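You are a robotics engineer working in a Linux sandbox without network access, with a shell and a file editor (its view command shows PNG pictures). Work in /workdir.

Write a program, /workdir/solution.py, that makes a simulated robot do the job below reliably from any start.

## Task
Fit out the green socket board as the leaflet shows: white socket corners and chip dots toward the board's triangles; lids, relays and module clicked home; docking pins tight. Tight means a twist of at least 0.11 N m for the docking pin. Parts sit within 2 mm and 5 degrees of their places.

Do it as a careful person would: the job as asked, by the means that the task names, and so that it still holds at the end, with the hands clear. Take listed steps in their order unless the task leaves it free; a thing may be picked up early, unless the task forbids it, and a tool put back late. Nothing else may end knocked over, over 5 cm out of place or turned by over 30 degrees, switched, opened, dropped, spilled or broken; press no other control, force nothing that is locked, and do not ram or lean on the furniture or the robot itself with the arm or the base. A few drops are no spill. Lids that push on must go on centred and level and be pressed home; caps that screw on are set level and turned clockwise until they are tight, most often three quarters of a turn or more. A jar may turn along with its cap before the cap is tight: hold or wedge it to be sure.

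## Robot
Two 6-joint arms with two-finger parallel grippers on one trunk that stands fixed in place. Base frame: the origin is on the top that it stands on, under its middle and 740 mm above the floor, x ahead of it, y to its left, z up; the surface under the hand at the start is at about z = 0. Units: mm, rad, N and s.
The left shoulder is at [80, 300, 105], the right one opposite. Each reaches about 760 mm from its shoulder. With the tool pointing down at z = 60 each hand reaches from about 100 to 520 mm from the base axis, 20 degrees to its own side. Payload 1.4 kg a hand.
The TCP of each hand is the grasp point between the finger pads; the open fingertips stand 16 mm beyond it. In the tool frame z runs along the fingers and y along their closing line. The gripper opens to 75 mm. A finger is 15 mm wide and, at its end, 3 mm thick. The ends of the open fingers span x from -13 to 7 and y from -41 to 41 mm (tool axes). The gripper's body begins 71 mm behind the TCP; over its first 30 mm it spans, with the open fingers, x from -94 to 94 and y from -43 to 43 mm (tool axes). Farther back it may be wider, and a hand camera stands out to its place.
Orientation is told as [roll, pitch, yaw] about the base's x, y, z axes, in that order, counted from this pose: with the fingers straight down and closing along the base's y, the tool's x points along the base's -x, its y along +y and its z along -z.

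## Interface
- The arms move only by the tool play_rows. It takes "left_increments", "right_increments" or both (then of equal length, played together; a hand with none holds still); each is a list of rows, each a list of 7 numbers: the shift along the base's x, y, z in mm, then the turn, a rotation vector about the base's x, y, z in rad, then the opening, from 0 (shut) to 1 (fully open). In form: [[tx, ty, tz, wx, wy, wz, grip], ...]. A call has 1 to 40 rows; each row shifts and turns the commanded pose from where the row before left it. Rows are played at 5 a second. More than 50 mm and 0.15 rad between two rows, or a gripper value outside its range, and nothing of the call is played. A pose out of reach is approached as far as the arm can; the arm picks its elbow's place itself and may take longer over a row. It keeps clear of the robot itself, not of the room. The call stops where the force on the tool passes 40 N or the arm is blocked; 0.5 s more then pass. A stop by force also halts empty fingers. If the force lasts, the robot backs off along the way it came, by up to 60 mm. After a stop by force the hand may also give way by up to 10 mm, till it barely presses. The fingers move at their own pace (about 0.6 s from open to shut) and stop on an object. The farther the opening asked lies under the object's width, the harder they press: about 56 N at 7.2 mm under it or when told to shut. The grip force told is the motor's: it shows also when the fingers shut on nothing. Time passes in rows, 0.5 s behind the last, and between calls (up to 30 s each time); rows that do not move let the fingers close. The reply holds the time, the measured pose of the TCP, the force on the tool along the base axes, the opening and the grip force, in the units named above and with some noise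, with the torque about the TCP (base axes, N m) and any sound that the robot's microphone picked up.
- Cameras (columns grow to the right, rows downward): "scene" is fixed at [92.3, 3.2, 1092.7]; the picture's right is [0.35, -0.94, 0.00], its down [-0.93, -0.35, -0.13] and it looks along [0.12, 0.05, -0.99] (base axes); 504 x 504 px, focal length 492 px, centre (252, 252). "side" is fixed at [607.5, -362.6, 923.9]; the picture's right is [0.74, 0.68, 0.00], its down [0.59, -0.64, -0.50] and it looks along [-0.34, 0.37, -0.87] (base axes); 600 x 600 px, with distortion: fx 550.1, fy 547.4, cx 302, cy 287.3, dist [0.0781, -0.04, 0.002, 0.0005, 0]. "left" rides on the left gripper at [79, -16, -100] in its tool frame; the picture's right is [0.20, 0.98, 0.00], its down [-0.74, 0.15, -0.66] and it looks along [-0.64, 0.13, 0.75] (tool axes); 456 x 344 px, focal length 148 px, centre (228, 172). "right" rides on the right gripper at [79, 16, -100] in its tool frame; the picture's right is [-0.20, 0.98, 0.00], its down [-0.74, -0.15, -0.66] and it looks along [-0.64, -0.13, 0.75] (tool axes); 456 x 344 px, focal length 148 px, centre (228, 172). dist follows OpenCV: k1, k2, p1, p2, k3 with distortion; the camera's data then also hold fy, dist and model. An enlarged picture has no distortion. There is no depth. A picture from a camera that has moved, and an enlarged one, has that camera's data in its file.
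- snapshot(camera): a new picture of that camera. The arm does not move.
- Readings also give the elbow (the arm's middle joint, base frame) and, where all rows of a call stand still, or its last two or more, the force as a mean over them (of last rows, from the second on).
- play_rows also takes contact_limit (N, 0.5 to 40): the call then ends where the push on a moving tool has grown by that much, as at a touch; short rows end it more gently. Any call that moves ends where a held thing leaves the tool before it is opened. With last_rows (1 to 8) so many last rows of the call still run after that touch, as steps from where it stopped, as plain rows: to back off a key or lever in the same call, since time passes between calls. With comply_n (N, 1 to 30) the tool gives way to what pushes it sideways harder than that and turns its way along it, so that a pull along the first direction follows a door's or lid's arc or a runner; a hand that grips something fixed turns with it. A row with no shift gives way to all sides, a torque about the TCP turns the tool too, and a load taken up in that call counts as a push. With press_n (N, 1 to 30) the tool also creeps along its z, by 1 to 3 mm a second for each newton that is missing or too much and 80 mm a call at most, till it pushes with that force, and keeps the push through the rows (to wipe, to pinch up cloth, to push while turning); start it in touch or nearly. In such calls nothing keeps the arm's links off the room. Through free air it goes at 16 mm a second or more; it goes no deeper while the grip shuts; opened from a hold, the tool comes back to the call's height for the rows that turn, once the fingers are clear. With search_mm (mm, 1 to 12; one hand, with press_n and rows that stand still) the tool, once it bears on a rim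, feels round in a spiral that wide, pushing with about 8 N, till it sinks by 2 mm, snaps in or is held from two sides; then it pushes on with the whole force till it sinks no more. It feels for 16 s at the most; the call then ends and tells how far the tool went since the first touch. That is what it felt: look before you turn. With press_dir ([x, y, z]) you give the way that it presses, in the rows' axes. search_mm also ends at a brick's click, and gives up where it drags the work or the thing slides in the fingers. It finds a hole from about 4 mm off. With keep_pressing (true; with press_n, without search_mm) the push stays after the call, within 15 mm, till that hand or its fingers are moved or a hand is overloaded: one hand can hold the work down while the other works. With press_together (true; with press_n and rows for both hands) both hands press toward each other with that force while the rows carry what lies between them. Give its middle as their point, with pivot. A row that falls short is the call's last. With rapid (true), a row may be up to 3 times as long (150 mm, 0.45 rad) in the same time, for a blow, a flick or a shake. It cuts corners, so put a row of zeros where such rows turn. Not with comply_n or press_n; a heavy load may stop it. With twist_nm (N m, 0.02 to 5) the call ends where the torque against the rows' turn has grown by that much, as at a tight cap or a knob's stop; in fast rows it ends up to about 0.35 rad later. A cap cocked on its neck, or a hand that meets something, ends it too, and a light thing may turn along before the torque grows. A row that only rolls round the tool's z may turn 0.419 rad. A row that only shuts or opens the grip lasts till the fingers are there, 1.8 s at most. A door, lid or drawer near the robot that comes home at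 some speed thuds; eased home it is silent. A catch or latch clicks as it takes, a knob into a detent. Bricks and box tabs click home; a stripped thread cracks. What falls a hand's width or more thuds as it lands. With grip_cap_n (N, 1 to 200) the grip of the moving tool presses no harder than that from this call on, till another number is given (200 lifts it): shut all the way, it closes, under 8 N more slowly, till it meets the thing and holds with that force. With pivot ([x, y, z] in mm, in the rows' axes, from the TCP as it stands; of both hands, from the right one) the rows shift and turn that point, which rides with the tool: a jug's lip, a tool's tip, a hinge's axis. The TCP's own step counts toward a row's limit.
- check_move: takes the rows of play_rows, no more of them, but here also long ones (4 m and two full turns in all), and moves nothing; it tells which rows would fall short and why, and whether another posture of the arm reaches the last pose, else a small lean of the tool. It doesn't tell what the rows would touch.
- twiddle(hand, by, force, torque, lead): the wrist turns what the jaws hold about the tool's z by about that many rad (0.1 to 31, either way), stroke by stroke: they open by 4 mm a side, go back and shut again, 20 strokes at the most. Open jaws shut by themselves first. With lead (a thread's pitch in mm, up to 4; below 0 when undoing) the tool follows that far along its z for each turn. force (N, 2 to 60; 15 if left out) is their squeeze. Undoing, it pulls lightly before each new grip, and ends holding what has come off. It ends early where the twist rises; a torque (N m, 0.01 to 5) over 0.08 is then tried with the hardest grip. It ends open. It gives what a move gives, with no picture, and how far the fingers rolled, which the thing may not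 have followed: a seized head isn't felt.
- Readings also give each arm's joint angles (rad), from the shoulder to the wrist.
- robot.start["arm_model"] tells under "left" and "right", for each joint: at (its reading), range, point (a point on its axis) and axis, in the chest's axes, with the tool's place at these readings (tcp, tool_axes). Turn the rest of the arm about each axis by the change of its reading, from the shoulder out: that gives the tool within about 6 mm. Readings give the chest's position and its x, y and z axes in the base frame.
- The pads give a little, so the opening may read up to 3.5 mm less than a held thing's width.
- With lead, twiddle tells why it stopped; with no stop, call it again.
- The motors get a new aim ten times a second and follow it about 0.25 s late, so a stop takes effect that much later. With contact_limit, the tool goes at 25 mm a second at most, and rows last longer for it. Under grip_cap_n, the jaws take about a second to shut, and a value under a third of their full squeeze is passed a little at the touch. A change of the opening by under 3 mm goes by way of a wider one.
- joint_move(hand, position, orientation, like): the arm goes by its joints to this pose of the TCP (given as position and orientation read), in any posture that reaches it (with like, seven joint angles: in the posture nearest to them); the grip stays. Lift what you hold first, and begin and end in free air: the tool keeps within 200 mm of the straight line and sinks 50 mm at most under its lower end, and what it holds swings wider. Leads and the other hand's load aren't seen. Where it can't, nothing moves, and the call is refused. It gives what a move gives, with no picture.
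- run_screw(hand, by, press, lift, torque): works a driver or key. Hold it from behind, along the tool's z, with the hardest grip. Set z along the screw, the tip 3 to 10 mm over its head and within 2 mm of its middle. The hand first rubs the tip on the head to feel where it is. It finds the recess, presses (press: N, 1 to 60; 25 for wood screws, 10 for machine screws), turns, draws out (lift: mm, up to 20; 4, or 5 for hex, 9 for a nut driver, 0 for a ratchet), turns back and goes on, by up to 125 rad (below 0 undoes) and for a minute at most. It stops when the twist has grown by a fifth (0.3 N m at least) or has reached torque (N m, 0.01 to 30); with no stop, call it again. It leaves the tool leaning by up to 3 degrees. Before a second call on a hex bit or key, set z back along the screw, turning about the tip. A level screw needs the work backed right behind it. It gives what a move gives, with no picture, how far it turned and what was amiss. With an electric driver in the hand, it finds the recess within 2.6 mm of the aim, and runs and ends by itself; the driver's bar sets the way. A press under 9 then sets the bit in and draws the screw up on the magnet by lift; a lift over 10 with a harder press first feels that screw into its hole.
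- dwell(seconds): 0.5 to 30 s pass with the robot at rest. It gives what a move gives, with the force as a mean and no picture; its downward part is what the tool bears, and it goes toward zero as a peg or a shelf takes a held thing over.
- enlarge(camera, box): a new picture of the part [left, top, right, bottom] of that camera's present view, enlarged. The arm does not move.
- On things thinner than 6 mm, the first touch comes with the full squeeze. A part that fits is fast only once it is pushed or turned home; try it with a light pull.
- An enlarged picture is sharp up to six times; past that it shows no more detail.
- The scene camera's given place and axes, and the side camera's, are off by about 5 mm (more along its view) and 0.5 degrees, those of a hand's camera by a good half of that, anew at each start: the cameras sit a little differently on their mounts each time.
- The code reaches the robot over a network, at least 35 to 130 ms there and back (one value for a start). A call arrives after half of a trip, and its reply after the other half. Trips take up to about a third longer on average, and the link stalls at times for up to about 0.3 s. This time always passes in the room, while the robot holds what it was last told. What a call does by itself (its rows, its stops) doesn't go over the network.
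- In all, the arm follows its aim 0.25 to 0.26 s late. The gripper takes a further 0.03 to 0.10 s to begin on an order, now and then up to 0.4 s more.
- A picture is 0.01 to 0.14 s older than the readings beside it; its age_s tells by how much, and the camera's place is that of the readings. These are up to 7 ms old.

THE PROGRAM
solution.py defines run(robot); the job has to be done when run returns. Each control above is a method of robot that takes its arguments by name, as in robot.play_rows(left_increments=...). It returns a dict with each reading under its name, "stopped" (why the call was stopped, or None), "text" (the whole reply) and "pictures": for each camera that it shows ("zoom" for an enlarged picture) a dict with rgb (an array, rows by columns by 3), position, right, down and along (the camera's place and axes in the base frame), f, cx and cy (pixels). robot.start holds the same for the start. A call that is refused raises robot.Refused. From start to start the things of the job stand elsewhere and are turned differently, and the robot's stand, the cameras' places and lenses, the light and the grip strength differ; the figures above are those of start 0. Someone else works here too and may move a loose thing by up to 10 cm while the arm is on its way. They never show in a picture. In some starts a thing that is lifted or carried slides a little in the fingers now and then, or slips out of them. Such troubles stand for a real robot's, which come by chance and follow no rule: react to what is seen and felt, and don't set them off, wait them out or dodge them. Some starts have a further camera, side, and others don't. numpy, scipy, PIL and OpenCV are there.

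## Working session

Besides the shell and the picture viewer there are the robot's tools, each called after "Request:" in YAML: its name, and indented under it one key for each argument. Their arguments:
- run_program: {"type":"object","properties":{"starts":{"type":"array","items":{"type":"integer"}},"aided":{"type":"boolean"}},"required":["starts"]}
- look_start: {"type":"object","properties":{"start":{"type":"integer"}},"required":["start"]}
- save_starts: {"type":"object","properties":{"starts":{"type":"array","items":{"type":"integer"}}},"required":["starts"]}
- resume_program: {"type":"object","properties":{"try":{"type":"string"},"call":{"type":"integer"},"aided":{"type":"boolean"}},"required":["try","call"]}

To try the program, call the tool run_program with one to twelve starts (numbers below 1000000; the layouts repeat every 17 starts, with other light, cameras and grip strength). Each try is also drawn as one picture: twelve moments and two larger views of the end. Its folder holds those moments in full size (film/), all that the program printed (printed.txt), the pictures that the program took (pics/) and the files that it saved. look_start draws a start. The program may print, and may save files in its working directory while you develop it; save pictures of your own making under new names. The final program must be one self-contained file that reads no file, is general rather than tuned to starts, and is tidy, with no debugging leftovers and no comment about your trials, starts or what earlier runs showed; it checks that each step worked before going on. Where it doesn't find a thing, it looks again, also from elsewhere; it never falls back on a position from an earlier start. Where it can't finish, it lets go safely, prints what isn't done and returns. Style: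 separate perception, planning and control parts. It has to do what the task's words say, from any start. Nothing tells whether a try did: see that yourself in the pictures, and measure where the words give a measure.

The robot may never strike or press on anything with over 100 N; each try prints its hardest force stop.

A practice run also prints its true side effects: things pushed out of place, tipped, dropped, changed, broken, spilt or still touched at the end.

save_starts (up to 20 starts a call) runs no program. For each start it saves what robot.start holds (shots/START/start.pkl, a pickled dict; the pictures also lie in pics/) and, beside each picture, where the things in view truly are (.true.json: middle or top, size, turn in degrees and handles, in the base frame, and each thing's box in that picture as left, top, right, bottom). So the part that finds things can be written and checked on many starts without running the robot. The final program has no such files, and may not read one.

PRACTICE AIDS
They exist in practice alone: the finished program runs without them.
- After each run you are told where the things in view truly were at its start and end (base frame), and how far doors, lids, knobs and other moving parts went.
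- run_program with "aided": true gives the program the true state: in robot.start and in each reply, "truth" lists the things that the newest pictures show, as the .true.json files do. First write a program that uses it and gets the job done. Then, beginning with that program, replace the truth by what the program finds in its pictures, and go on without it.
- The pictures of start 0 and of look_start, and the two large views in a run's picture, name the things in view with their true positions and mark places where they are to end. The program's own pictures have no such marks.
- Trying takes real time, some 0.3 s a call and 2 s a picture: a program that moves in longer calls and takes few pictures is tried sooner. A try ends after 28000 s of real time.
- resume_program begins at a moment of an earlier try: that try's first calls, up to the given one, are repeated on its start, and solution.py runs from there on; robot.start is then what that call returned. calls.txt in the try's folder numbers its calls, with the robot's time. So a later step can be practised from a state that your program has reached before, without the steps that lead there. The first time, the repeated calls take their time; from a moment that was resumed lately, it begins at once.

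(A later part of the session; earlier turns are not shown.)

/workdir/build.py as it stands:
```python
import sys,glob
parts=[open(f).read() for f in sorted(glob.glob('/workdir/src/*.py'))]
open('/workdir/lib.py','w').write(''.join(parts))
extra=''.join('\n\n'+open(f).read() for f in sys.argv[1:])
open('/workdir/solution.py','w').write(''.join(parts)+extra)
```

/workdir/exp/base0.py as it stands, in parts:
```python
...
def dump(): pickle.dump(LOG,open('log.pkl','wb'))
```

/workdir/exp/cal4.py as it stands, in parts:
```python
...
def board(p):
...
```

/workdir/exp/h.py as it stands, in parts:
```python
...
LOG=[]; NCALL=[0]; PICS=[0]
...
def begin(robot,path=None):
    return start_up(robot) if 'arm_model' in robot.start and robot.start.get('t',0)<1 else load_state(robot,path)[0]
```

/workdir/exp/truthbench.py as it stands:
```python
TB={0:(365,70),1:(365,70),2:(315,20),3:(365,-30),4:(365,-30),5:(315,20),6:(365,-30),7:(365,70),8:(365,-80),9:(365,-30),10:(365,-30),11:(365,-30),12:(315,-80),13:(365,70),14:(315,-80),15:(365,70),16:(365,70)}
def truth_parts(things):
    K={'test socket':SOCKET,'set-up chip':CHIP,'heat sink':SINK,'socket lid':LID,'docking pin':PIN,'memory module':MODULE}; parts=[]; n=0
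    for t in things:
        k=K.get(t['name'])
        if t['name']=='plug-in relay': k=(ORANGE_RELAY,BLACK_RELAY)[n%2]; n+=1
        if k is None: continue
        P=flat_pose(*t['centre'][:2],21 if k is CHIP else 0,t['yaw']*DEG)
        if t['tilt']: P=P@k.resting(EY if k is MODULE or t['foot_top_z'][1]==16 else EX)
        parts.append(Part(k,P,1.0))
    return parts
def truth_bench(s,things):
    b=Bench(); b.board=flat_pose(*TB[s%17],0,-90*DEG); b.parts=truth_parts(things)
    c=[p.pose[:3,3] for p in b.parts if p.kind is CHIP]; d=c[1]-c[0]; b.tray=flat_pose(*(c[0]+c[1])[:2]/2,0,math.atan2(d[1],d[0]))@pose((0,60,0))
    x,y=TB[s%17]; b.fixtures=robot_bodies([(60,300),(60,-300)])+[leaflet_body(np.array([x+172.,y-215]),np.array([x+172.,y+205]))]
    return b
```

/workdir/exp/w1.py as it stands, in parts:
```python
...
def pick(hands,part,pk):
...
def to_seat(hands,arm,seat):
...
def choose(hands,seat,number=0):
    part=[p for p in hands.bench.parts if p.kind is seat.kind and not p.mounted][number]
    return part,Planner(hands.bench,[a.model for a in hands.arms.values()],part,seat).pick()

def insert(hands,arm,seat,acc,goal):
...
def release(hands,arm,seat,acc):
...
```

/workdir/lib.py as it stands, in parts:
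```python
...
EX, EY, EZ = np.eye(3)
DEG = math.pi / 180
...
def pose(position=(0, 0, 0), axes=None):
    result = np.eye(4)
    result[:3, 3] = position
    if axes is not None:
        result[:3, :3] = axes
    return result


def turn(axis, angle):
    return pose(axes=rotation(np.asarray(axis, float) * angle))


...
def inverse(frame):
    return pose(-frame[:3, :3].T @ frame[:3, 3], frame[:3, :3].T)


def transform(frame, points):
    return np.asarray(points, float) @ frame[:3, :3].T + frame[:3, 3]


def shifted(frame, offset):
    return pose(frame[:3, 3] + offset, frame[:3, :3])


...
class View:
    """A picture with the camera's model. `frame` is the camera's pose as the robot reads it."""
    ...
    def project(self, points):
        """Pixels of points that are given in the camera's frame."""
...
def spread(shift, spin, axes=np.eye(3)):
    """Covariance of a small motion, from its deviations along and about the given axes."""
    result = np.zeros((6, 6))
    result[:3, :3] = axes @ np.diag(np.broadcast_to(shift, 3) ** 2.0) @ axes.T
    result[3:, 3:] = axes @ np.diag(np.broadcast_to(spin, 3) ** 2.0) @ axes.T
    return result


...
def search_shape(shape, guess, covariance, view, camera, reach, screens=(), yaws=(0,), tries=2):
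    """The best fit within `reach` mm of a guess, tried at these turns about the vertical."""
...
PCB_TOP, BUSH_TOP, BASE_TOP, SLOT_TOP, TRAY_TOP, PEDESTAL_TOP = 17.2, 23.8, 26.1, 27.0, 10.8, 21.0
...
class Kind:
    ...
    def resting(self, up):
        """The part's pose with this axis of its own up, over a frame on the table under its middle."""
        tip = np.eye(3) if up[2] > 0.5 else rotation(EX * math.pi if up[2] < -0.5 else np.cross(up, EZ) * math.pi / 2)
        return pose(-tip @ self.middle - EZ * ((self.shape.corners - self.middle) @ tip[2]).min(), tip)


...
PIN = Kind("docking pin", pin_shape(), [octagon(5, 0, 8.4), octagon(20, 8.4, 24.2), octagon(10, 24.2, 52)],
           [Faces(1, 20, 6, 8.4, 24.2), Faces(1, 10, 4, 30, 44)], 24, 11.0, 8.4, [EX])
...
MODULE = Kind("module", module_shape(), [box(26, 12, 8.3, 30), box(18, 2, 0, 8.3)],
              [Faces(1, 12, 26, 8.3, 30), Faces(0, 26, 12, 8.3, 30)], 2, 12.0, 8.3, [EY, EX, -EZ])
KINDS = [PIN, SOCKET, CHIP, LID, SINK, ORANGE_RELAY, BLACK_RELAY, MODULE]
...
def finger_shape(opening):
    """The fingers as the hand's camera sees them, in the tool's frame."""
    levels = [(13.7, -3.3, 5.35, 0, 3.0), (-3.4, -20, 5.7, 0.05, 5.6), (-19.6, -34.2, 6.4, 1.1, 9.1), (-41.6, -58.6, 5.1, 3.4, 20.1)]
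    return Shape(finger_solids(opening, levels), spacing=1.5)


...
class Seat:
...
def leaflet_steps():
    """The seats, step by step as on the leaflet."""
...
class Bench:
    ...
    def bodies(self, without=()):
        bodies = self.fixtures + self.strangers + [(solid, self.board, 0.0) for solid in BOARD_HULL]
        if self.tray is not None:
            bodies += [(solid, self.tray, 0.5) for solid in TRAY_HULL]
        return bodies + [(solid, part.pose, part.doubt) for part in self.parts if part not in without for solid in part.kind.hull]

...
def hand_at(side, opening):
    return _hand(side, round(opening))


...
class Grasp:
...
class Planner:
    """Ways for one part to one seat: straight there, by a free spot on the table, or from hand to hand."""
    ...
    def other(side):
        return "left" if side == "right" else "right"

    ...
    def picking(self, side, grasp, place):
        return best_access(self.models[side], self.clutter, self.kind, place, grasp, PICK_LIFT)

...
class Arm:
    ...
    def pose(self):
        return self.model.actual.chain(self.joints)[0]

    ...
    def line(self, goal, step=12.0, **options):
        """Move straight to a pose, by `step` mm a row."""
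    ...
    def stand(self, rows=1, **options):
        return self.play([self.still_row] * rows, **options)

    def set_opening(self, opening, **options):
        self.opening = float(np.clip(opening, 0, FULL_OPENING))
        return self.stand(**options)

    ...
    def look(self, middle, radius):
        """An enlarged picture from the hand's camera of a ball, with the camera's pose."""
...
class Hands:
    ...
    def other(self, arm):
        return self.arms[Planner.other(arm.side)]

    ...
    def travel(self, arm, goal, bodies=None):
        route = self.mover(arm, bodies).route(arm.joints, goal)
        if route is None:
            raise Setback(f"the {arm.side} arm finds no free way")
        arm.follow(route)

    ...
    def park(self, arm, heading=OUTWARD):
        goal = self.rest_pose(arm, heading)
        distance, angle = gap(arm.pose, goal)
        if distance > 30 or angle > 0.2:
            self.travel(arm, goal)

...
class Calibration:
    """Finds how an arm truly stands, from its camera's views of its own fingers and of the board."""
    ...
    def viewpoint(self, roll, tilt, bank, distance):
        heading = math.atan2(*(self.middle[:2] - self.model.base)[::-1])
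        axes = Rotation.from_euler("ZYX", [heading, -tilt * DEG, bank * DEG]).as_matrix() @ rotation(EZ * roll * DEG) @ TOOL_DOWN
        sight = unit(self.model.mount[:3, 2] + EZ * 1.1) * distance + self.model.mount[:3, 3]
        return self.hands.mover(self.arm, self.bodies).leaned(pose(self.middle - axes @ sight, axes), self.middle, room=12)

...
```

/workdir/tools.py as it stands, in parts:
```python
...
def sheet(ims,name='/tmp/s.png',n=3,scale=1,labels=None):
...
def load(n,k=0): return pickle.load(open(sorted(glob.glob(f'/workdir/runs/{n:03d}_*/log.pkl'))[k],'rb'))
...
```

```bash
cd /workdir && cat > exp/k2.py <<'EOF'
from tools import *
ims=[]
for d in load(19):
    v=View(d['pic']); f=search_shape(finger_shape(d['w']),d['T'],spread(15,3*DEG),v,v.frame,30,yaws=np.array([-4,-2,0,2,4])*DEG,tries=3); print(f.support)
    im=cv2.resize((255*(v.rgb/255)**.55).astype(np.uint8),None,fx=1.5,fy=1.5)
    for s in hand_at('right',d['w']).solids:
        for a,b in s.sides[:,:2]:
            u=(v.project(transform(inverse(v.frame)@f.pose,s.corners[[a,b]]))*1.5).astype(int); cv2.line(im,tuple(map(int,u[0])),tuple(map(int,u[1])),(255,0,255),1)
    ims.append(im)
sheet(ims,n=2)
EOF
./py exp/k2.py
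```

```text
0.5076016498405507
0.4742812940063572
0.4768380781716977
```

View /tmp/s.png

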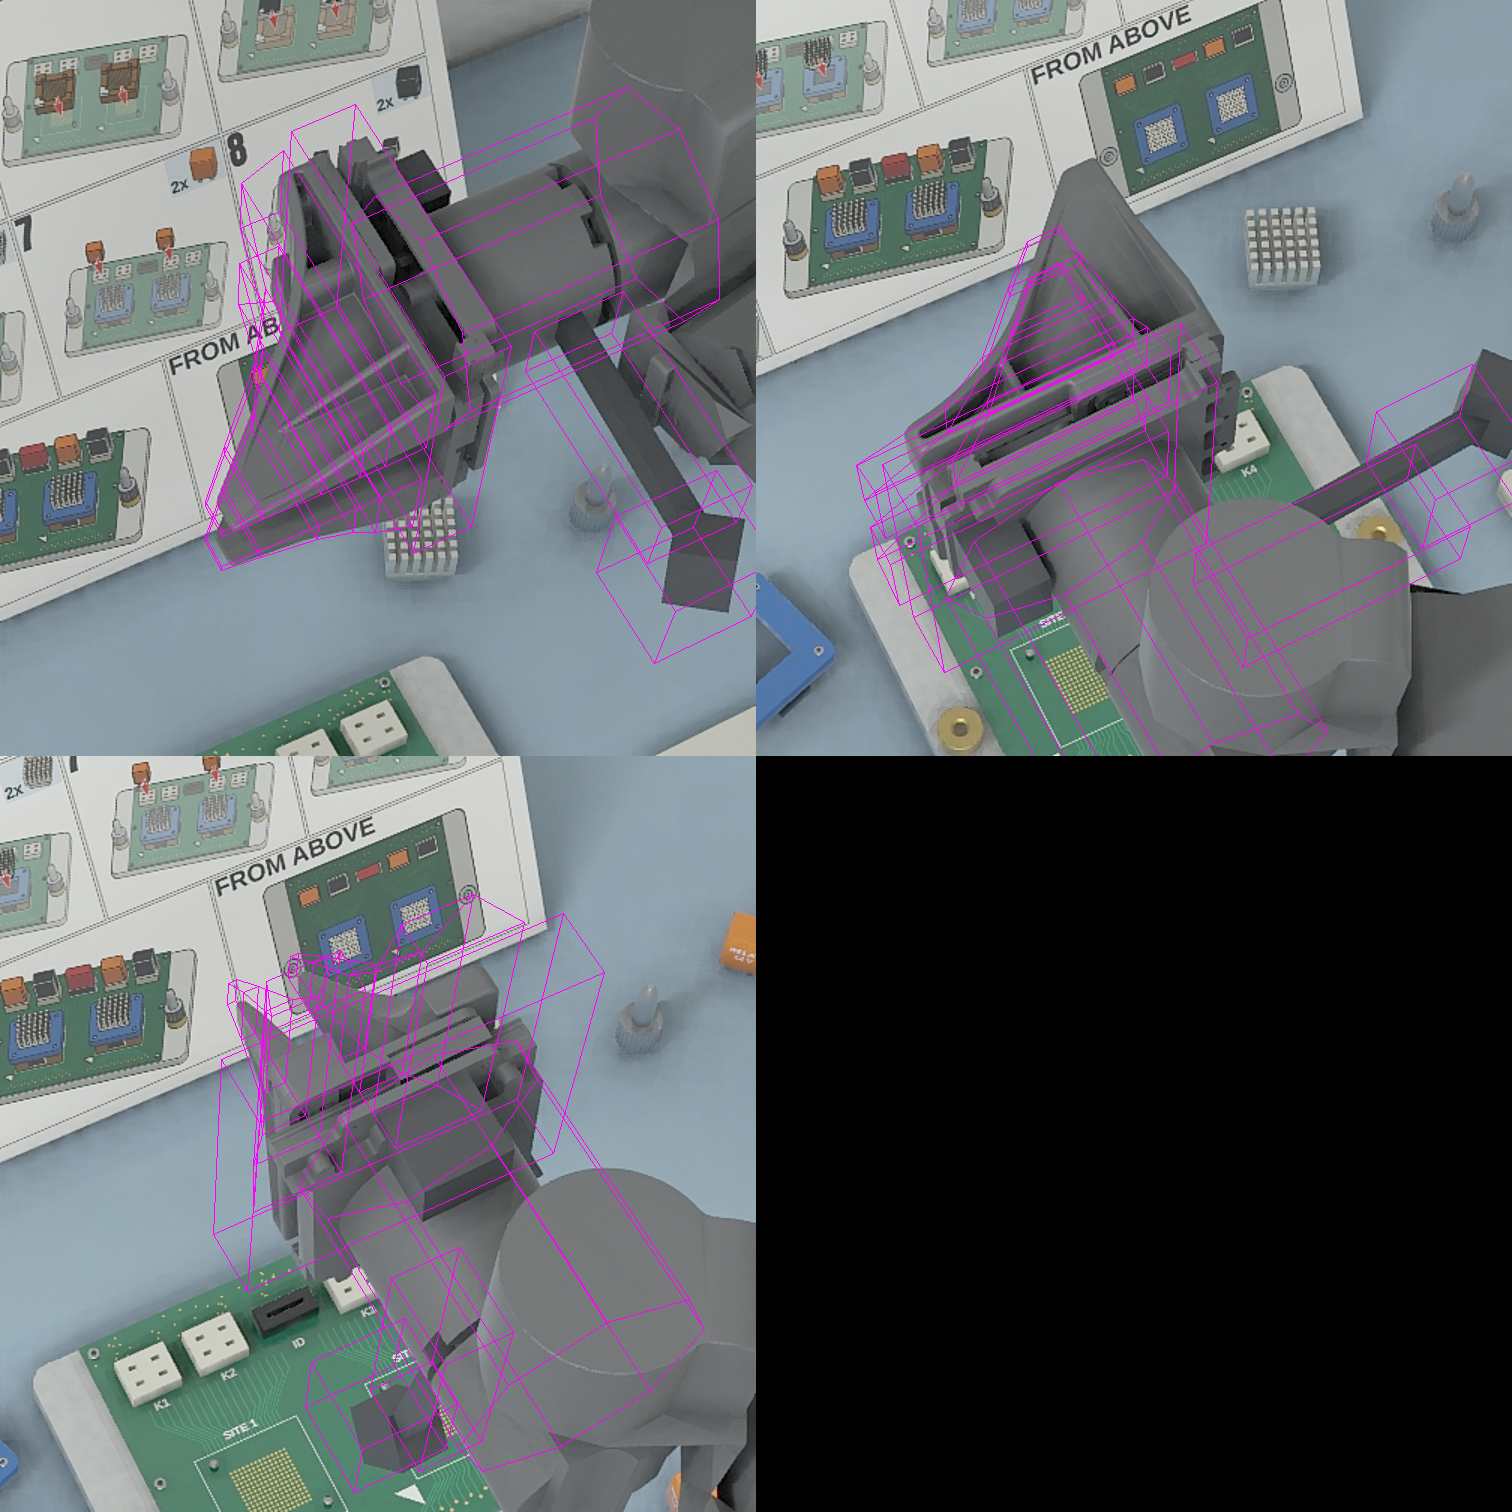

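```bash
cd /workdir && cat >> exp/w1.py <<'EOF'
def multiview(hands,parts,tag):
    bench=hands.bench
    for arm in hands.arms.values():
        hands.park(hands.other(arm)); arm.opening=75; C=Calibration(hands,arm); C.bodies=bench.bodies()
        for part in parts:
            C.middle=part.middle
            for roll,tilt,bank in [(0,15,0),(-85,10,0),(85,10,0),(0,-15,0)]:
                T=next((T for d in (150,165,185) for T in [C.viewpoint(roll,tilt,bank,d)] if T is not None),None)
                if T is None: continue
                hands.travel(arm,T); arm.stand(2); v,c=arm.look(part.middle,part.kind.radius+35)
                LOG.append(dict(tag=tag,kind=KINDS.index(part.kind),place=part.pose,side=arm.side,cam=c,tool=arm.pose,w=arm.width,rgb=v.rgb,focal=v.focal,centre=v.centre,board=bench.board,parts=[(KINDS.index(p.kind),p.pose) for p in bench.parts if p is not part]))
    pickle.dump(LOG,open('log.pkl','wb'))
def put(hands,arm,place,look=False):
    part=arm.part; P=Planner(hands.bench,[a.model for a in hands.arms.values()],part,Seat('',part.kind,np.eye(4))); g=Grasp(inverse(arm.hold),arm.width+1)
    acc=next(a for y in range(0,360,20) for a in [P.picking(arm.side,g,pose(place[:3,3]+EZ*.8)@turn(EZ,y*DEG)@pose(axes=place[:3,:3]))] if a)
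    hands.travel(arm,acc.clear); arm.line(acc.lifted); arm.line(shifted(acc.tool,-EZ*1.5),3); arm.set_opening(acc.opening); arm.part=None; arm.line(acc.clear); part.pose=acc.place; hands.bench.parts.append(part)
EOF
cat > exp/e5.py <<'EOF'
def run(robot):
    hands=begin(robot); steps=leaflet_steps(); bench=hands.bench
    def do(seat,n=0):
        part,pk=choose(hands,seat,n); arm=pick(hands,part,pk); acc,goal=to_seat(hands,arm,seat)
        if seat.kind is PIN: arm.line(shifted(goal,EZ*3)@inverse(arm.hold),2); acc.place=shifted(acc.place,EZ*6)
        else: insert(hands,arm,seat,acc,goal)
        release(hands,arm,seat,acc); return part
    a=do(steps[1][0]); b=do(steps[5][1],1)
    part,pk=choose(hands,steps[7][0]); arm=pick(hands,part,pk); put(hands,arm,bench.board@pose((42,-35,PCB_TOP))@pose(axes=MODULE.resting(EY)[:3,:3])@pose((0,6,0)))
    multiview(hands,[a,b,part],'a')
    multiview(hands,[do(steps[2][0])],'b'); multiview(hands,[do(steps[3][0])],'c')
    multiview(hands,[do(steps[4][0]),do(steps[0][1],1)],'d')
EOF
python3 build.py exp/h.py exp/w1.py exp/e5.py
```

```text
(no output)
```

Request:
run_program:
  starts: [3,20]

```text
start 3: the program ran to its end; ended at 544 s after 396 calls; force stops 0; side effects: none; picture: runs/020_start3/film.png
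truly, at the start (base frame, mm): test socket middle [215.0, 147.0, 8.0], turned -22.0 degrees; set-up chip middle [306.0, -225.0, 23.0], turned 180.0 degrees; heat sink middle [421.0, 165.0, 14.0], turned 13.0 degrees; test socket middle [100.0, 159.0, 8.0], turned -138.0 degrees; set-up chip middle [306.0, -297.0, 23.0], turned -90.0 degrees; heat sink middle [470.0, 239.0, 14.0], turned -176.0 degrees; socket lid middle [256.0, 324.0, 9.0], turned 87.0 degrees; docking pin middle [212.0, 20.0, 26.0], turned 20.0 degrees; socket lid middle [303.0, 197.0, 9.0], turned -13.0 degrees; docking pin middle [232.0, -284.0, 26.0], turned 135.0 degrees; plug-in relay middle [395.0, -450.0, 16.0], turned 170.0 degrees; plug-in relay middle [481.0, 174.0, 16.0], turned -52.0 degrees; plug-in relay middle [444.0, -383.0, 16.0], turned 79.0 degrees; plug-in relay middle [479.0, -2.0, 16.0], turned -49.0 degrees; memory module middle [339.0, -399.0, 6.0], turned -60.0 degrees; relay and chip board middle [366.0, -261.0, 11.0], turned -90.0 degrees
truly, at the end (base frame, mm): test socket middle [343.0, 12.0, 26.0], turned -90.0 degrees; set-up chip middle [304.0, -188.0, 14.0], turned 176.0 degrees; heat sink middle [343.0, 12.0, 46.0], turned 90.0 degrees; test socket middle [100.0, 159.0, 8.0], turned -138.0 degrees; set-up chip middle [306.0, -297.0, 23.0], turned -90.0 degrees; heat sink middle [470.0, 239.0, 14.0], turned -176.0 degrees; socket lid middle [343.0, 12.0, 33.0], turned 90.0 degrees; docking pin middle [212.0, 20.0, 26.0], turned 20.0 degrees; socket lid middle [303.0, 197.0, 9.0], turned -13.0 degrees; docking pin middle [343.0, -133.0, 48.0], turned -105.0 degrees; plug-in relay middle [395.0, -450.0, 16.0], turned 170.0 degrees; plug-in relay middle [481.0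, 174.0, 16.0], turned -52.0 degrees; plug-in relay middle [413.0, -65.0, 35.0], turned 90.0 degrees; plug-in relay middle [479.0, -2.0, 16.0], turned -49.0 degrees; memory module middle [316.0, -72.0, 23.0], turned -90.0 degrees; socket board middle [365.0, -30.0, 14.0], turned -90.0 degrees
0.4 -0.1]
  hover held 0.77 [0.01 0.01 0.02][0.0 0.0 -0.0] board 0.84 [0.53 0.48 0.49][-0.1 0.0 0.1] OFF [0.05 -0.16 11.71][-0.1 0.0 -0.1]
  mouth [0.30 -0.25 9.53][-0.1 -0.5 0.2]: F [-0 2 -1] w 53.8 g 54.2  
  down [-1.04 -0.09 0.54][-0.2 -0.3 0.2]: F [1 -1 1] w 53.8 g 55.4  {'heard': 'snap'}
  press [-1.43 0.25 -2.05][-0.2 -0.3 0.2]: F [1 -1 20] w 53.8 g 55.2  
  in held 0.75 [-0.25 0.10 0.24][-0.3 0.1 -0.1] board 0.85 [-0.46 0.46 -2.36][0.1 0.2 -0.0] OFF [-0.02 0.33 0.62][-0.1 -0.4 0.5]
  open [0.09 -0.34 2.56][-0.2 -0.2 -0.0]: F [0 0 1] w 67.8 g 0.0  
  check 0.70 0.85 [-0.47 0.21 0.98][0.1 -0.0 0.3]
heat sink left clear err [-0.72 -0.07 1.08][-0.1 0.2 0.3]
  rest 0.73 [-0.50 1.26 0.74][0.2 0.2 0.4]
  lifted [0.54 -0.29 -0.16][0.1 0.1 -0.1]
  at [-1.11 1.17 1.25][0.1 0.1 -0.1]
  settled [0.70 -0.11 -0.10][-0.2 -0.2 0.3]
  shut: F [2 -1 2] w 30.9 g 55.1  
  moved by shutting [-0.20 -0.19 -0.31][-0.0 0.0 -0.1]
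  up: F [1 -1 -3] w 30.9 g 54.9  
  held 0.71 [-0.34 0.30 0.17][-0.1 -0.0 -0.0] sq [0.00 -0.19 -0.00][0.0 0.0 0.1]
  hover held 0.67 [-0.02 -0.01 -0.01][0.1 -0.0 -0.0] board 0.86 [-0.38 -0.02 0.34][-0.1 0.1 0.1] OFF [-1.00 0.31 11.60][0.1 0.0 0.2]
  hover held 0.67 [-0.00 -0.03 0.06][0.0 0.1 0.0] board 0.86 [0.17 0.36 0.37][-0.1 0.1 0.1] OFF [0.09 -0.42 10.21][0.1 0.0 -0.2]
  mouth [0.02 -0.02 7.71][-0.2 0.0 -0.0]: F [-7 4 -2] w 30.9 g 54.9  
  down [0.27 -0.29 0.02][-0.2 0.1 0.1]: F [4 -3 2] w 30.9 g 55.2  
  in held 0.68 [-0.11 -0.05 -0.00][0.1 -0.2 0.1] board 0.85 [0.30 0.14 0.36][-0.1 0.1 0.1] OFF [0.18 -0.19 0.03][-0.3 -0.0 -0.1]
  open [-0.10 0.00 -0.18][0.1 0.1 0.0]: F [-1 -0 1] w 44.7 g 0.0  
  check 0.76 0.85 [-0.12 -0.30 -0.08][0.0 0.1 0.2]
docking pin right clear err [-1.79 -0.30 0.04][0.2 -0.1 -0.1]
  rest 0.50 [-0.60 -1.01 -1.04][-0.2 0.2 0.2]
  lifted [0.43 0.42 -0.34][-0.2 0.0 0.1]
  at [0.14 -0.15 0.37][-0.2 0.2 0.1]
  settled [0.14 -0.15 0.37][-0.2 0.2 0.1]
  shut: F [-4 1 0] w 18.1 g 55.0  
  moved by shutting [-0.30 -0.30 -0.40][-0.0 0.1 -0.1]
  up: F [0 -0 -2] w 18.1 g 55.0  
  held 0.61 [0.46 -0.74 0.19][-0.2 1.2 0.1] sq [-0.00 -0.21 -0.00][-0.4 -0.0 0.0]
  hover held 0.64 [0.27 0.05 0.01][0.1 0.6 0.1] board 0.62 [-0.83 0.13 0.04][-0.1 0.1 0.2] OFF [0.50 -1.04 12.95][-0.6 -0.5 -0.1]
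  hover held 0.64 [-0.01 -0.03 0.31][0.0 0.4 0.1] board 0.63 [-0.15 -0.97 0.29][-0.2 0.1 0.0] OFF [-0.81 1.56 8.77][0.1 -0.1 0.2]
  open [-0.19 0.30 0.30][-0.0 0.0 0.1]: F [1 -0 0] w 32.2 g 0.1  
  check 0.68 0.65 [-0.12 0.30 -0.62][-0.9 -0.2 -0.4]

start 20: the program crashed; ended at 255 s after 204 calls; force stops 0; side effects: none; picture: runs/020_start20/film.png
truly, at the start (base frame, mm): test socket middle [215.0, 147.0, 8.0], turned -22.0 degrees; set-up chip middle [306.0, -225.0, 23.0], turned 180.0 degrees; heat sink middle [421.0, 165.0, 14.0], turned 13.0 degrees; test socket middle [100.0, 159.0, 8.0], turned -138.0 degrees; set-up chip middle [306.0, -297.0, 23.0], turned -90.0 degrees; heat sink middle [470.0, 239.0, 14.0], turned -176.0 degrees; socket lid middle [256.0, 324.0, 9.0], turned 87.0 degrees; docking pin middle [212.0, 20.0, 26.0], turned 20.0 degrees; socket lid middle [303.0, 197.0, 9.0], turned -13.0 degrees; docking pin middle [232.0, -284.0, 26.0], turned 135.0 degrees; plug-in relay middle [395.0, -450.0, 16.0], turned 170.0 degrees; plug-in relay middle [481.0, 174.0, 16.0], turned -52.0 degrees; plug-in relay middle [444.0, -383.0, 16.0], turned 79.0 degrees; plug-in relay middle [479.0, -2.0, 16.0], turned -49.0 degrees; memory module middle [339.0, -399.0, 6.0], turned -60.0 degrees; relay and chip board middle [366.0, -261.0, 11.0], turned -90.0 degrees
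truly, at the end (base frame, mm): test socket middle [343.0, 12.0, 26.0], turned -90.0 degrees; set-up chip middle [327.0, -225.0, 19.0], turned 180.0 degrees; heat sink middle [421.0, 165.0, 14.0], turned 13.0 degrees; test socket middle [100.0, 159.0, 8.0], turned -138.0 degrees; set-up chip middle [306.0, -297.0, 23.0], turned -90.0 degrees; heat sink middle [470.0, 239.0, 14.0], turned -176.0 degrees; socket lid middle [256.0, 324.0, 9.0], turned 87.0 degrees; docking pin middle [212.0, 20.0, 26.0], turned 20.0 degrees; socket lid middle [303.0, 197.0, 9.0], turned -13.0 degrees; docking pin middle [232.0, -284.0, 26.0], turned 135.0 degrees; plug-in relay middle [395.0, -450.0, 16.0], turned 170.0 degrees; plug-in relay middle [481.0, 174.0, 16.0], turned -52.0 degrees; plug-in relay middle [413.0, -65.0, 35.0], turned 90.0 degrees; plug-in relay middle [479.0, -2.0, 16.0], turned -49.0 degrees; memory module middle [316.0, -72.0, 23.0], turned -91.0 degrees; relay and chip board middle [366.0, -261.0, 11.0], turned -90.0 degrees
d 0.77 [0.82 1.12 0.24][-0.5 -0.5 -0.5] sq [0.00 0.05 -0.00][-0.4 -0.0 -0.3]
  hover held 0.78 [0.30 0.11 -0.37][-0.2 0.1 0.2] board 0.77 [0.36 -0.66 0.76][0.0 -0.1 -0.0] OFF [-0.70 0.37 9.56][-0.0 0.4 -0.3]
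  hover held 0.78 [-0.05 -0.12 0.09][0.3 0.0 0.1] board 0.77 [0.16 -0.72 0.41][-0.0 -0.1 0.0] OFF [0.73 0.31 10.22][0.0 -0.4 -0.1]
  mouth [-0.17 0.17 6.84][-0.2 -0.0 0.3]: F [-6 -4 -1] w 14.9 g 55.2  
  down [-0.18 -0.94 3.82][0.0 -0.2 0.0]: F [3 4 10] w 14.9 g 54.8  
  press [-0.18 -1.46 -1.18][0.0 -0.4 0.0]: F [1 5 19] w 14.9 g 54.6  {'heard': 'snap'}
  in held 0.78 [-0.04 -0.19 0.04][0.4 -0.0 0.1] board 0.77 [0.13 -1.18 -2.00][-0.0 0.2 -0.1] OFF [0.23 -0.94 1.20][0.0 -1.1 0.1]
  open [0.90 -0.20 -8.87][-0.2 0.4 -0.2]: F [-0 0 3] w 29.2 g 0.0  
  check 0.70 0.76 [0.35 -1.33 2.10][0.0 -1.4 0.3]
module right clear err [-2.24 1.01 -0.19][0.1 0.3 0.1]
  rest 0.73 [-1.41 0.37 1.39][-0.0 0.6 0.2]
  lifted [0.33 0.09 -0.72][0.1 0.1 0.2]
  at [0.51 0.38 1.09][0.1 0.1 0.2]
  settled [0.11 -0.11 -0.33][-0.0 -0.1 -0.2]
  shut: F [-0 0 -1] w 24.8 g 54.9  
  moved by shutting [-0.00 0.10 0.30][0.1 0.1 0.0]
  up: F [0 0 -2] w 24.8 g 54.7  
  held 0.74 [-0.12 -0.04 0.04][-0.4 0.3 -0.3] sq [0.00 0.08 -0.00][-0.4 -0.0 -0.5]
chip right clear err [0.10 -0.28 -0.95][-0.0 -0.3 -0.4]
  rest 0.73 [-0.94 1.27 2.44][-0.6 -0.2 0.1]
  lifted [0.69 0.29 -0.09][0.1 0.3 0.1]
  at [-0.62 -0.27 -0.05][-0.2 0.1 0.1]
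  settled [-0.62 -0.27 -0.05][-0.2 0.1 0.1]
  shut: F [-0 -1 1] w 0.1 g 42.4  
  moved by shutting [-0.52 -0.20 0.28][0.1 0.2 -0.0]
  up: F [-0 0 -2] w 0.1 g 42.6  
  held 0.27 [2.79 -3.88 -14.63][0.5 -1.5 -0.9] sq [-0.00 -2.64 -0.00][0.2 -0.0 -0.8]
Traceback (most recent call last):
  File "solution.py", line 1791, in run
    multiview(hands,[do(steps[2][0])],'b'); multiview(hands,[do(steps[3][0])],'c')
                     ~~^^^^^^^^^^^^^
  File "solution.py", line 1784, in do
    part,pk=choose(hands,seat,n); arm=pick(hands,part,pk); acc,goal=to_seat(hands,arm,seat)
                                                                    ~~~~~~~^^^^^^^^^^^^^^^^
  File "solution.py", line 1712, in to_seat
    hands.travel(arm,acc.clear); arm.line(acc.lifted); arm.stand()
                     ^^^^^^^^^
AttributeError: 'NoneType' object has no attribute 'clear'
```

```bash
cd /workdir && cat exp/m_parts.py; ls runs/020*/log.pkl
```

```text
from tools import *
import sys
G=lambda p:type('G',(),p)
Q=[(1,1),(-1,1),(-1,-1),(1,-1)]
def socket(p):
    g=G(p); S=[block('brown',g.W,g.W,g.z0,g.zb,radius=g.R,bevel=g.b)]
    for a,b in Q:
        c='white' if a<0 and b<0 else 'brown'; w=g.po-g.pi; t=g.po-g.pk; 
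        S+=[block(c,w,t,g.zb-1,g.H,a*(g.po+g.pi)/2,b*(g.po+g.pk)/2,bevel=g.pb),block(c,t,w,g.zb-1,g.H,a*(g.po+g.pk)/2,b*(g.po+g.pi)/2,bevel=g.pb)]
    return Shape(S,[mark(rectangle(g.pad,g.pad),g.zb,-1)])
def lid(p):
    g=G(p); h=g.W/2;w=g.win/2
    S=[block('blue',g.W,g.W,g.zb,g.H,radius=g.R,bevel=g.b)]
    for a,b in((1,0),(-1,0),(0,1),(0,-1)):
        S.append(block('black',g.lt if a else g.lw,g.lt if b else g.lw,g.z0,g.zb,a*(g.lo-g.lt/2),b*(g.lo-g.lt/2)))
    return Shape(S,[mark(rectangle(g.win,g.win),g.H,0)]+[mark(circle(g.sd,a*g.s,b*g.s,12),g.H+g.sz,0) for a,b in Q])
def sink(p):
    g=G(p); S=[block('metal',g.bw,g.bw,g.z0,g.z1),block('metal',g.W,g.W,g.z1,g.z2)]
    xs=np.linspace(-1,1,6)*(g.W-g.f)/2
    return Shape(S+[block('metal',g.f,g.f,g.z2,g.H,x,y) for x in xs for y in xs])
def pin(p):
    g=G(p)
    return Shape([lathe('steel',[(g.d0,0),(g.d0,g.z1)]),lathe('steel',[(g.D,g.z1),(g.D,g.z2)]),lathe('steel',[(g.d,g.z2),(g.d,g.z3),(g.d4,g.z4),(g.d5,g.H)])])
def relay(p):
    g=G(p)
    return Shape([block('orange',g.W,g.D,g.z1,g.H,radius=g.R,bevel=g.b)]+[block('steel',g.bw,g.bt,g.z0,g.z1,a*g.bx,b*g.by) for a,b in Q])
def module(p):
    g=G(p)
    return Shape([block('red',g.W,g.D,g.z1,g.H,radius=g.R,bevel=g.b),block('brass',g.bw,g.bt,g.z0,g.z1)])
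def chip(p):
    g=G(p)
    return Shape([block('green',g.W,g.W,g.z0,g.z1),block('black',g.w,g.w,g.z1-1,g.H,bevel=g.b)],[mark(circle(g.d,-g.c,-g.c),g.H,1)])
def tray(p):
    g=G(p)
    return Shape([block('cream',g.W,g.D,g.z0,g.H,radius=g.R,bevel=g.b)],[mark(rectangle(g.pw,g.pd,x*g.pp,g.py),g.H,-1) for x in(-1.5,-.5,.5,1.5)]+[mark(rectangle(g.sw,g.sd,0,g.sy),g.H,-1)]+[mark(circle(g.hd,x*g.hx,g.hy),g.H,-1) for x in(-1,1)],2)
def lying(c,yaw,axis,h,sg=1): return flat_pose(*c,yaw*DEG)@turn(axis,sg*90*DEG)@pose((0,0,-h/2))
J={'socket':(socket,dict(W=48,z0=0,zb=12.5,R=2,po=23.8,pi=11,pk=15.8,H=17,pad=31,b=.5,pb=.5),['z0'],[flat_pose(321,342,0,(-106+90*k)*DEG) for k in range(4)]),
'lid':(lid,dict(W=55,zb=10,H=18,R=5,win=27,lt=2.3,lw=18,lo=27.4,z0=0,sd=4.4,s=21.2,sz=0.3,b=.6),['z0'],[flat_pose(200,9,0,153*DEG)]),
'sink':(sink,dict(W=31.5,bw=25.5,z0=0,z1=9.5,z2=13,H=27,f=3.2),['z0'],[flat_pose(498,192,0,-33*DEG)]),
'pin':(pin,dict(d0=6,z1=9,D=19.6,z2=24,d=10,z3=42,d4=8.7,z4=47,d5=3,H=52),['H','z4','d0'],[flat_pose(141,128,0,0)]),
'relay':(relay,dict(W=22,D=16,z1=7,H=31,R=1.5,bw=3,bt=.9,z0=0,bx=5.5,by=4,b=.8),['H'],[flat_pose(483,-130,0,135*DEG)]),
'black':(relay,dict(W=22,D=16,z1=7,H=31,R=1.5,bw=3,bt=.9,z0=0,bx=5.5,by=4,b=.8),['H'],[lying((277,-61,11),100+k,EY,31,s) for s in(1,-1) for k in(0,)]),
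'module':(module,dict(W=26,D=12,z1=8,H=30,R=2,bw=18,bt=1.6,z0=0,b=.8),['H'],[lying((498,-205,6),94,EX,30,1)]),
'chip':(chip,dict(W=31,z0=0,z1=1.2,w=29.5,H=4,d=6.7,c=9.8,b=.5),['H'],[flat_pose(305,-132,21,90*k*DEG) for k in range(4)]),
'tray':(tray,dict(W=152,D=190,z0=0,H=11,R=7,pw=16,pd=11.4,pp=38,py=68,sw=19,sd=2.4,sy=4,hd=5.2,hx=50,hy=4,b=1),['z0'],[flat_pose(365,-168,0,-90*DEG)])}
if __name__=='__main__':
  L=load(5); ims=[]
  for name in sys.argv[1:] or J:
    make,P,fixed,places=J[name]; S=make(P); obs=[]
    for l in L:
        if l['tag']!=name: continue
        v=View(l['pic']); c=cam0(l); cov=spread(4,np.array([.5,.5,2])*DEG)
        fs=[(fit_shape(S,g,cov,[(v,c)],start=p,widths=(6,4,2.5,1.5)),g) for g in places for _,p in slide_shape(S,g,v,c,8,count=2)]
        f,p=max(fs,key=lambda f:f[0].support); obs.append(dict(sights=[(v,c)],place=f.pose,guess=p,cov=spread(1,np.array([.3,.3,1])*DEG)))
    free=[k for k in P if k not in fixed]
    P=fit_params(make,P,free,obs,4,3,verbose=False); print(name,end=' '); P=fit_params(make,P,free,obs,4,1.2); S=make(P)
    print('   ',[(o['place'][:3,3].round(1).tolist(),round(float(o['support']),2)) for o in obs])
    ims+=[overlay(*o['sights'][0],[(S,o['place'])],scale=1) for o in (obs[1],obs[3])]
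  sheet(ims,n=4)
runs/020_start20/log.pkl
runs/020_start3/log.pkl
```

```bash
cd /workdir && ls && wc -l src/*.py exp/*.py && cat build.py && cat py
```

```text
build.py
exp
lib.py
pics
py
runs
sh.py
shots
solution.py
src
start0
tools.py
    10 src/00_head.py
   152 src/10_geometry.py
    69 src/20_camera.py
   149 src/25_shapes.py
   132 src/30_fit.py
   192 src/35_models.py
    82 src/38_bench.py
    51 src/40_arm_model.py
    35 src/45_table.py
    38 src/50_closeups.py
    75 src/60_clearance.py
    96 src/62_routes.py
   117 src/64_grasps.py
   206 src/66_planner.py
   121 src/70_arm.py
    98 src/72_hands.py
    68 exp/base0.py
    20 exp/cal.py
    45 exp/cal2.py
    45 exp/cal3.py
    34 exp/cal4.py
    11 exp/cal5.py
    21 exp/e1.py
    32 exp/e2.py
    55 exp/e3.py
     6 exp/e4.py
    12 exp/e5.py
    23 exp/e6.py
    51 exp/h.py
    15 exp/k1.py
    10 exp/k2.py
    37 exp/m_board.py
    17 exp/m_fing.py
    59 exp/m_parts.py
    20 exp/plan1.py
    25 exp/plan2.py
    16 exp/truthbench.py
     8 exp/v1.py
   100 exp/w1.py
  2353 total
import sys,glob
parts=[open(f).read() for f in sorted(glob.glob('/workdir/src/*.py'))]
open('/workdir/lib.py','w').write(''.join(parts))
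extra=''.join('\n\n'+open(f).read() for f in sys.argv[1:])
open('/workdir/solution.py','w').write(''.join(parts)+extra)
#!/bin/bash
cd /workdir; OMP_NUM_THREADS=1 OPENBLAS_NUM_THREADS=1 PYTHONPATH=/workdir:/workdir/exp:$PYTHONPATH exec python3 "$@"
```

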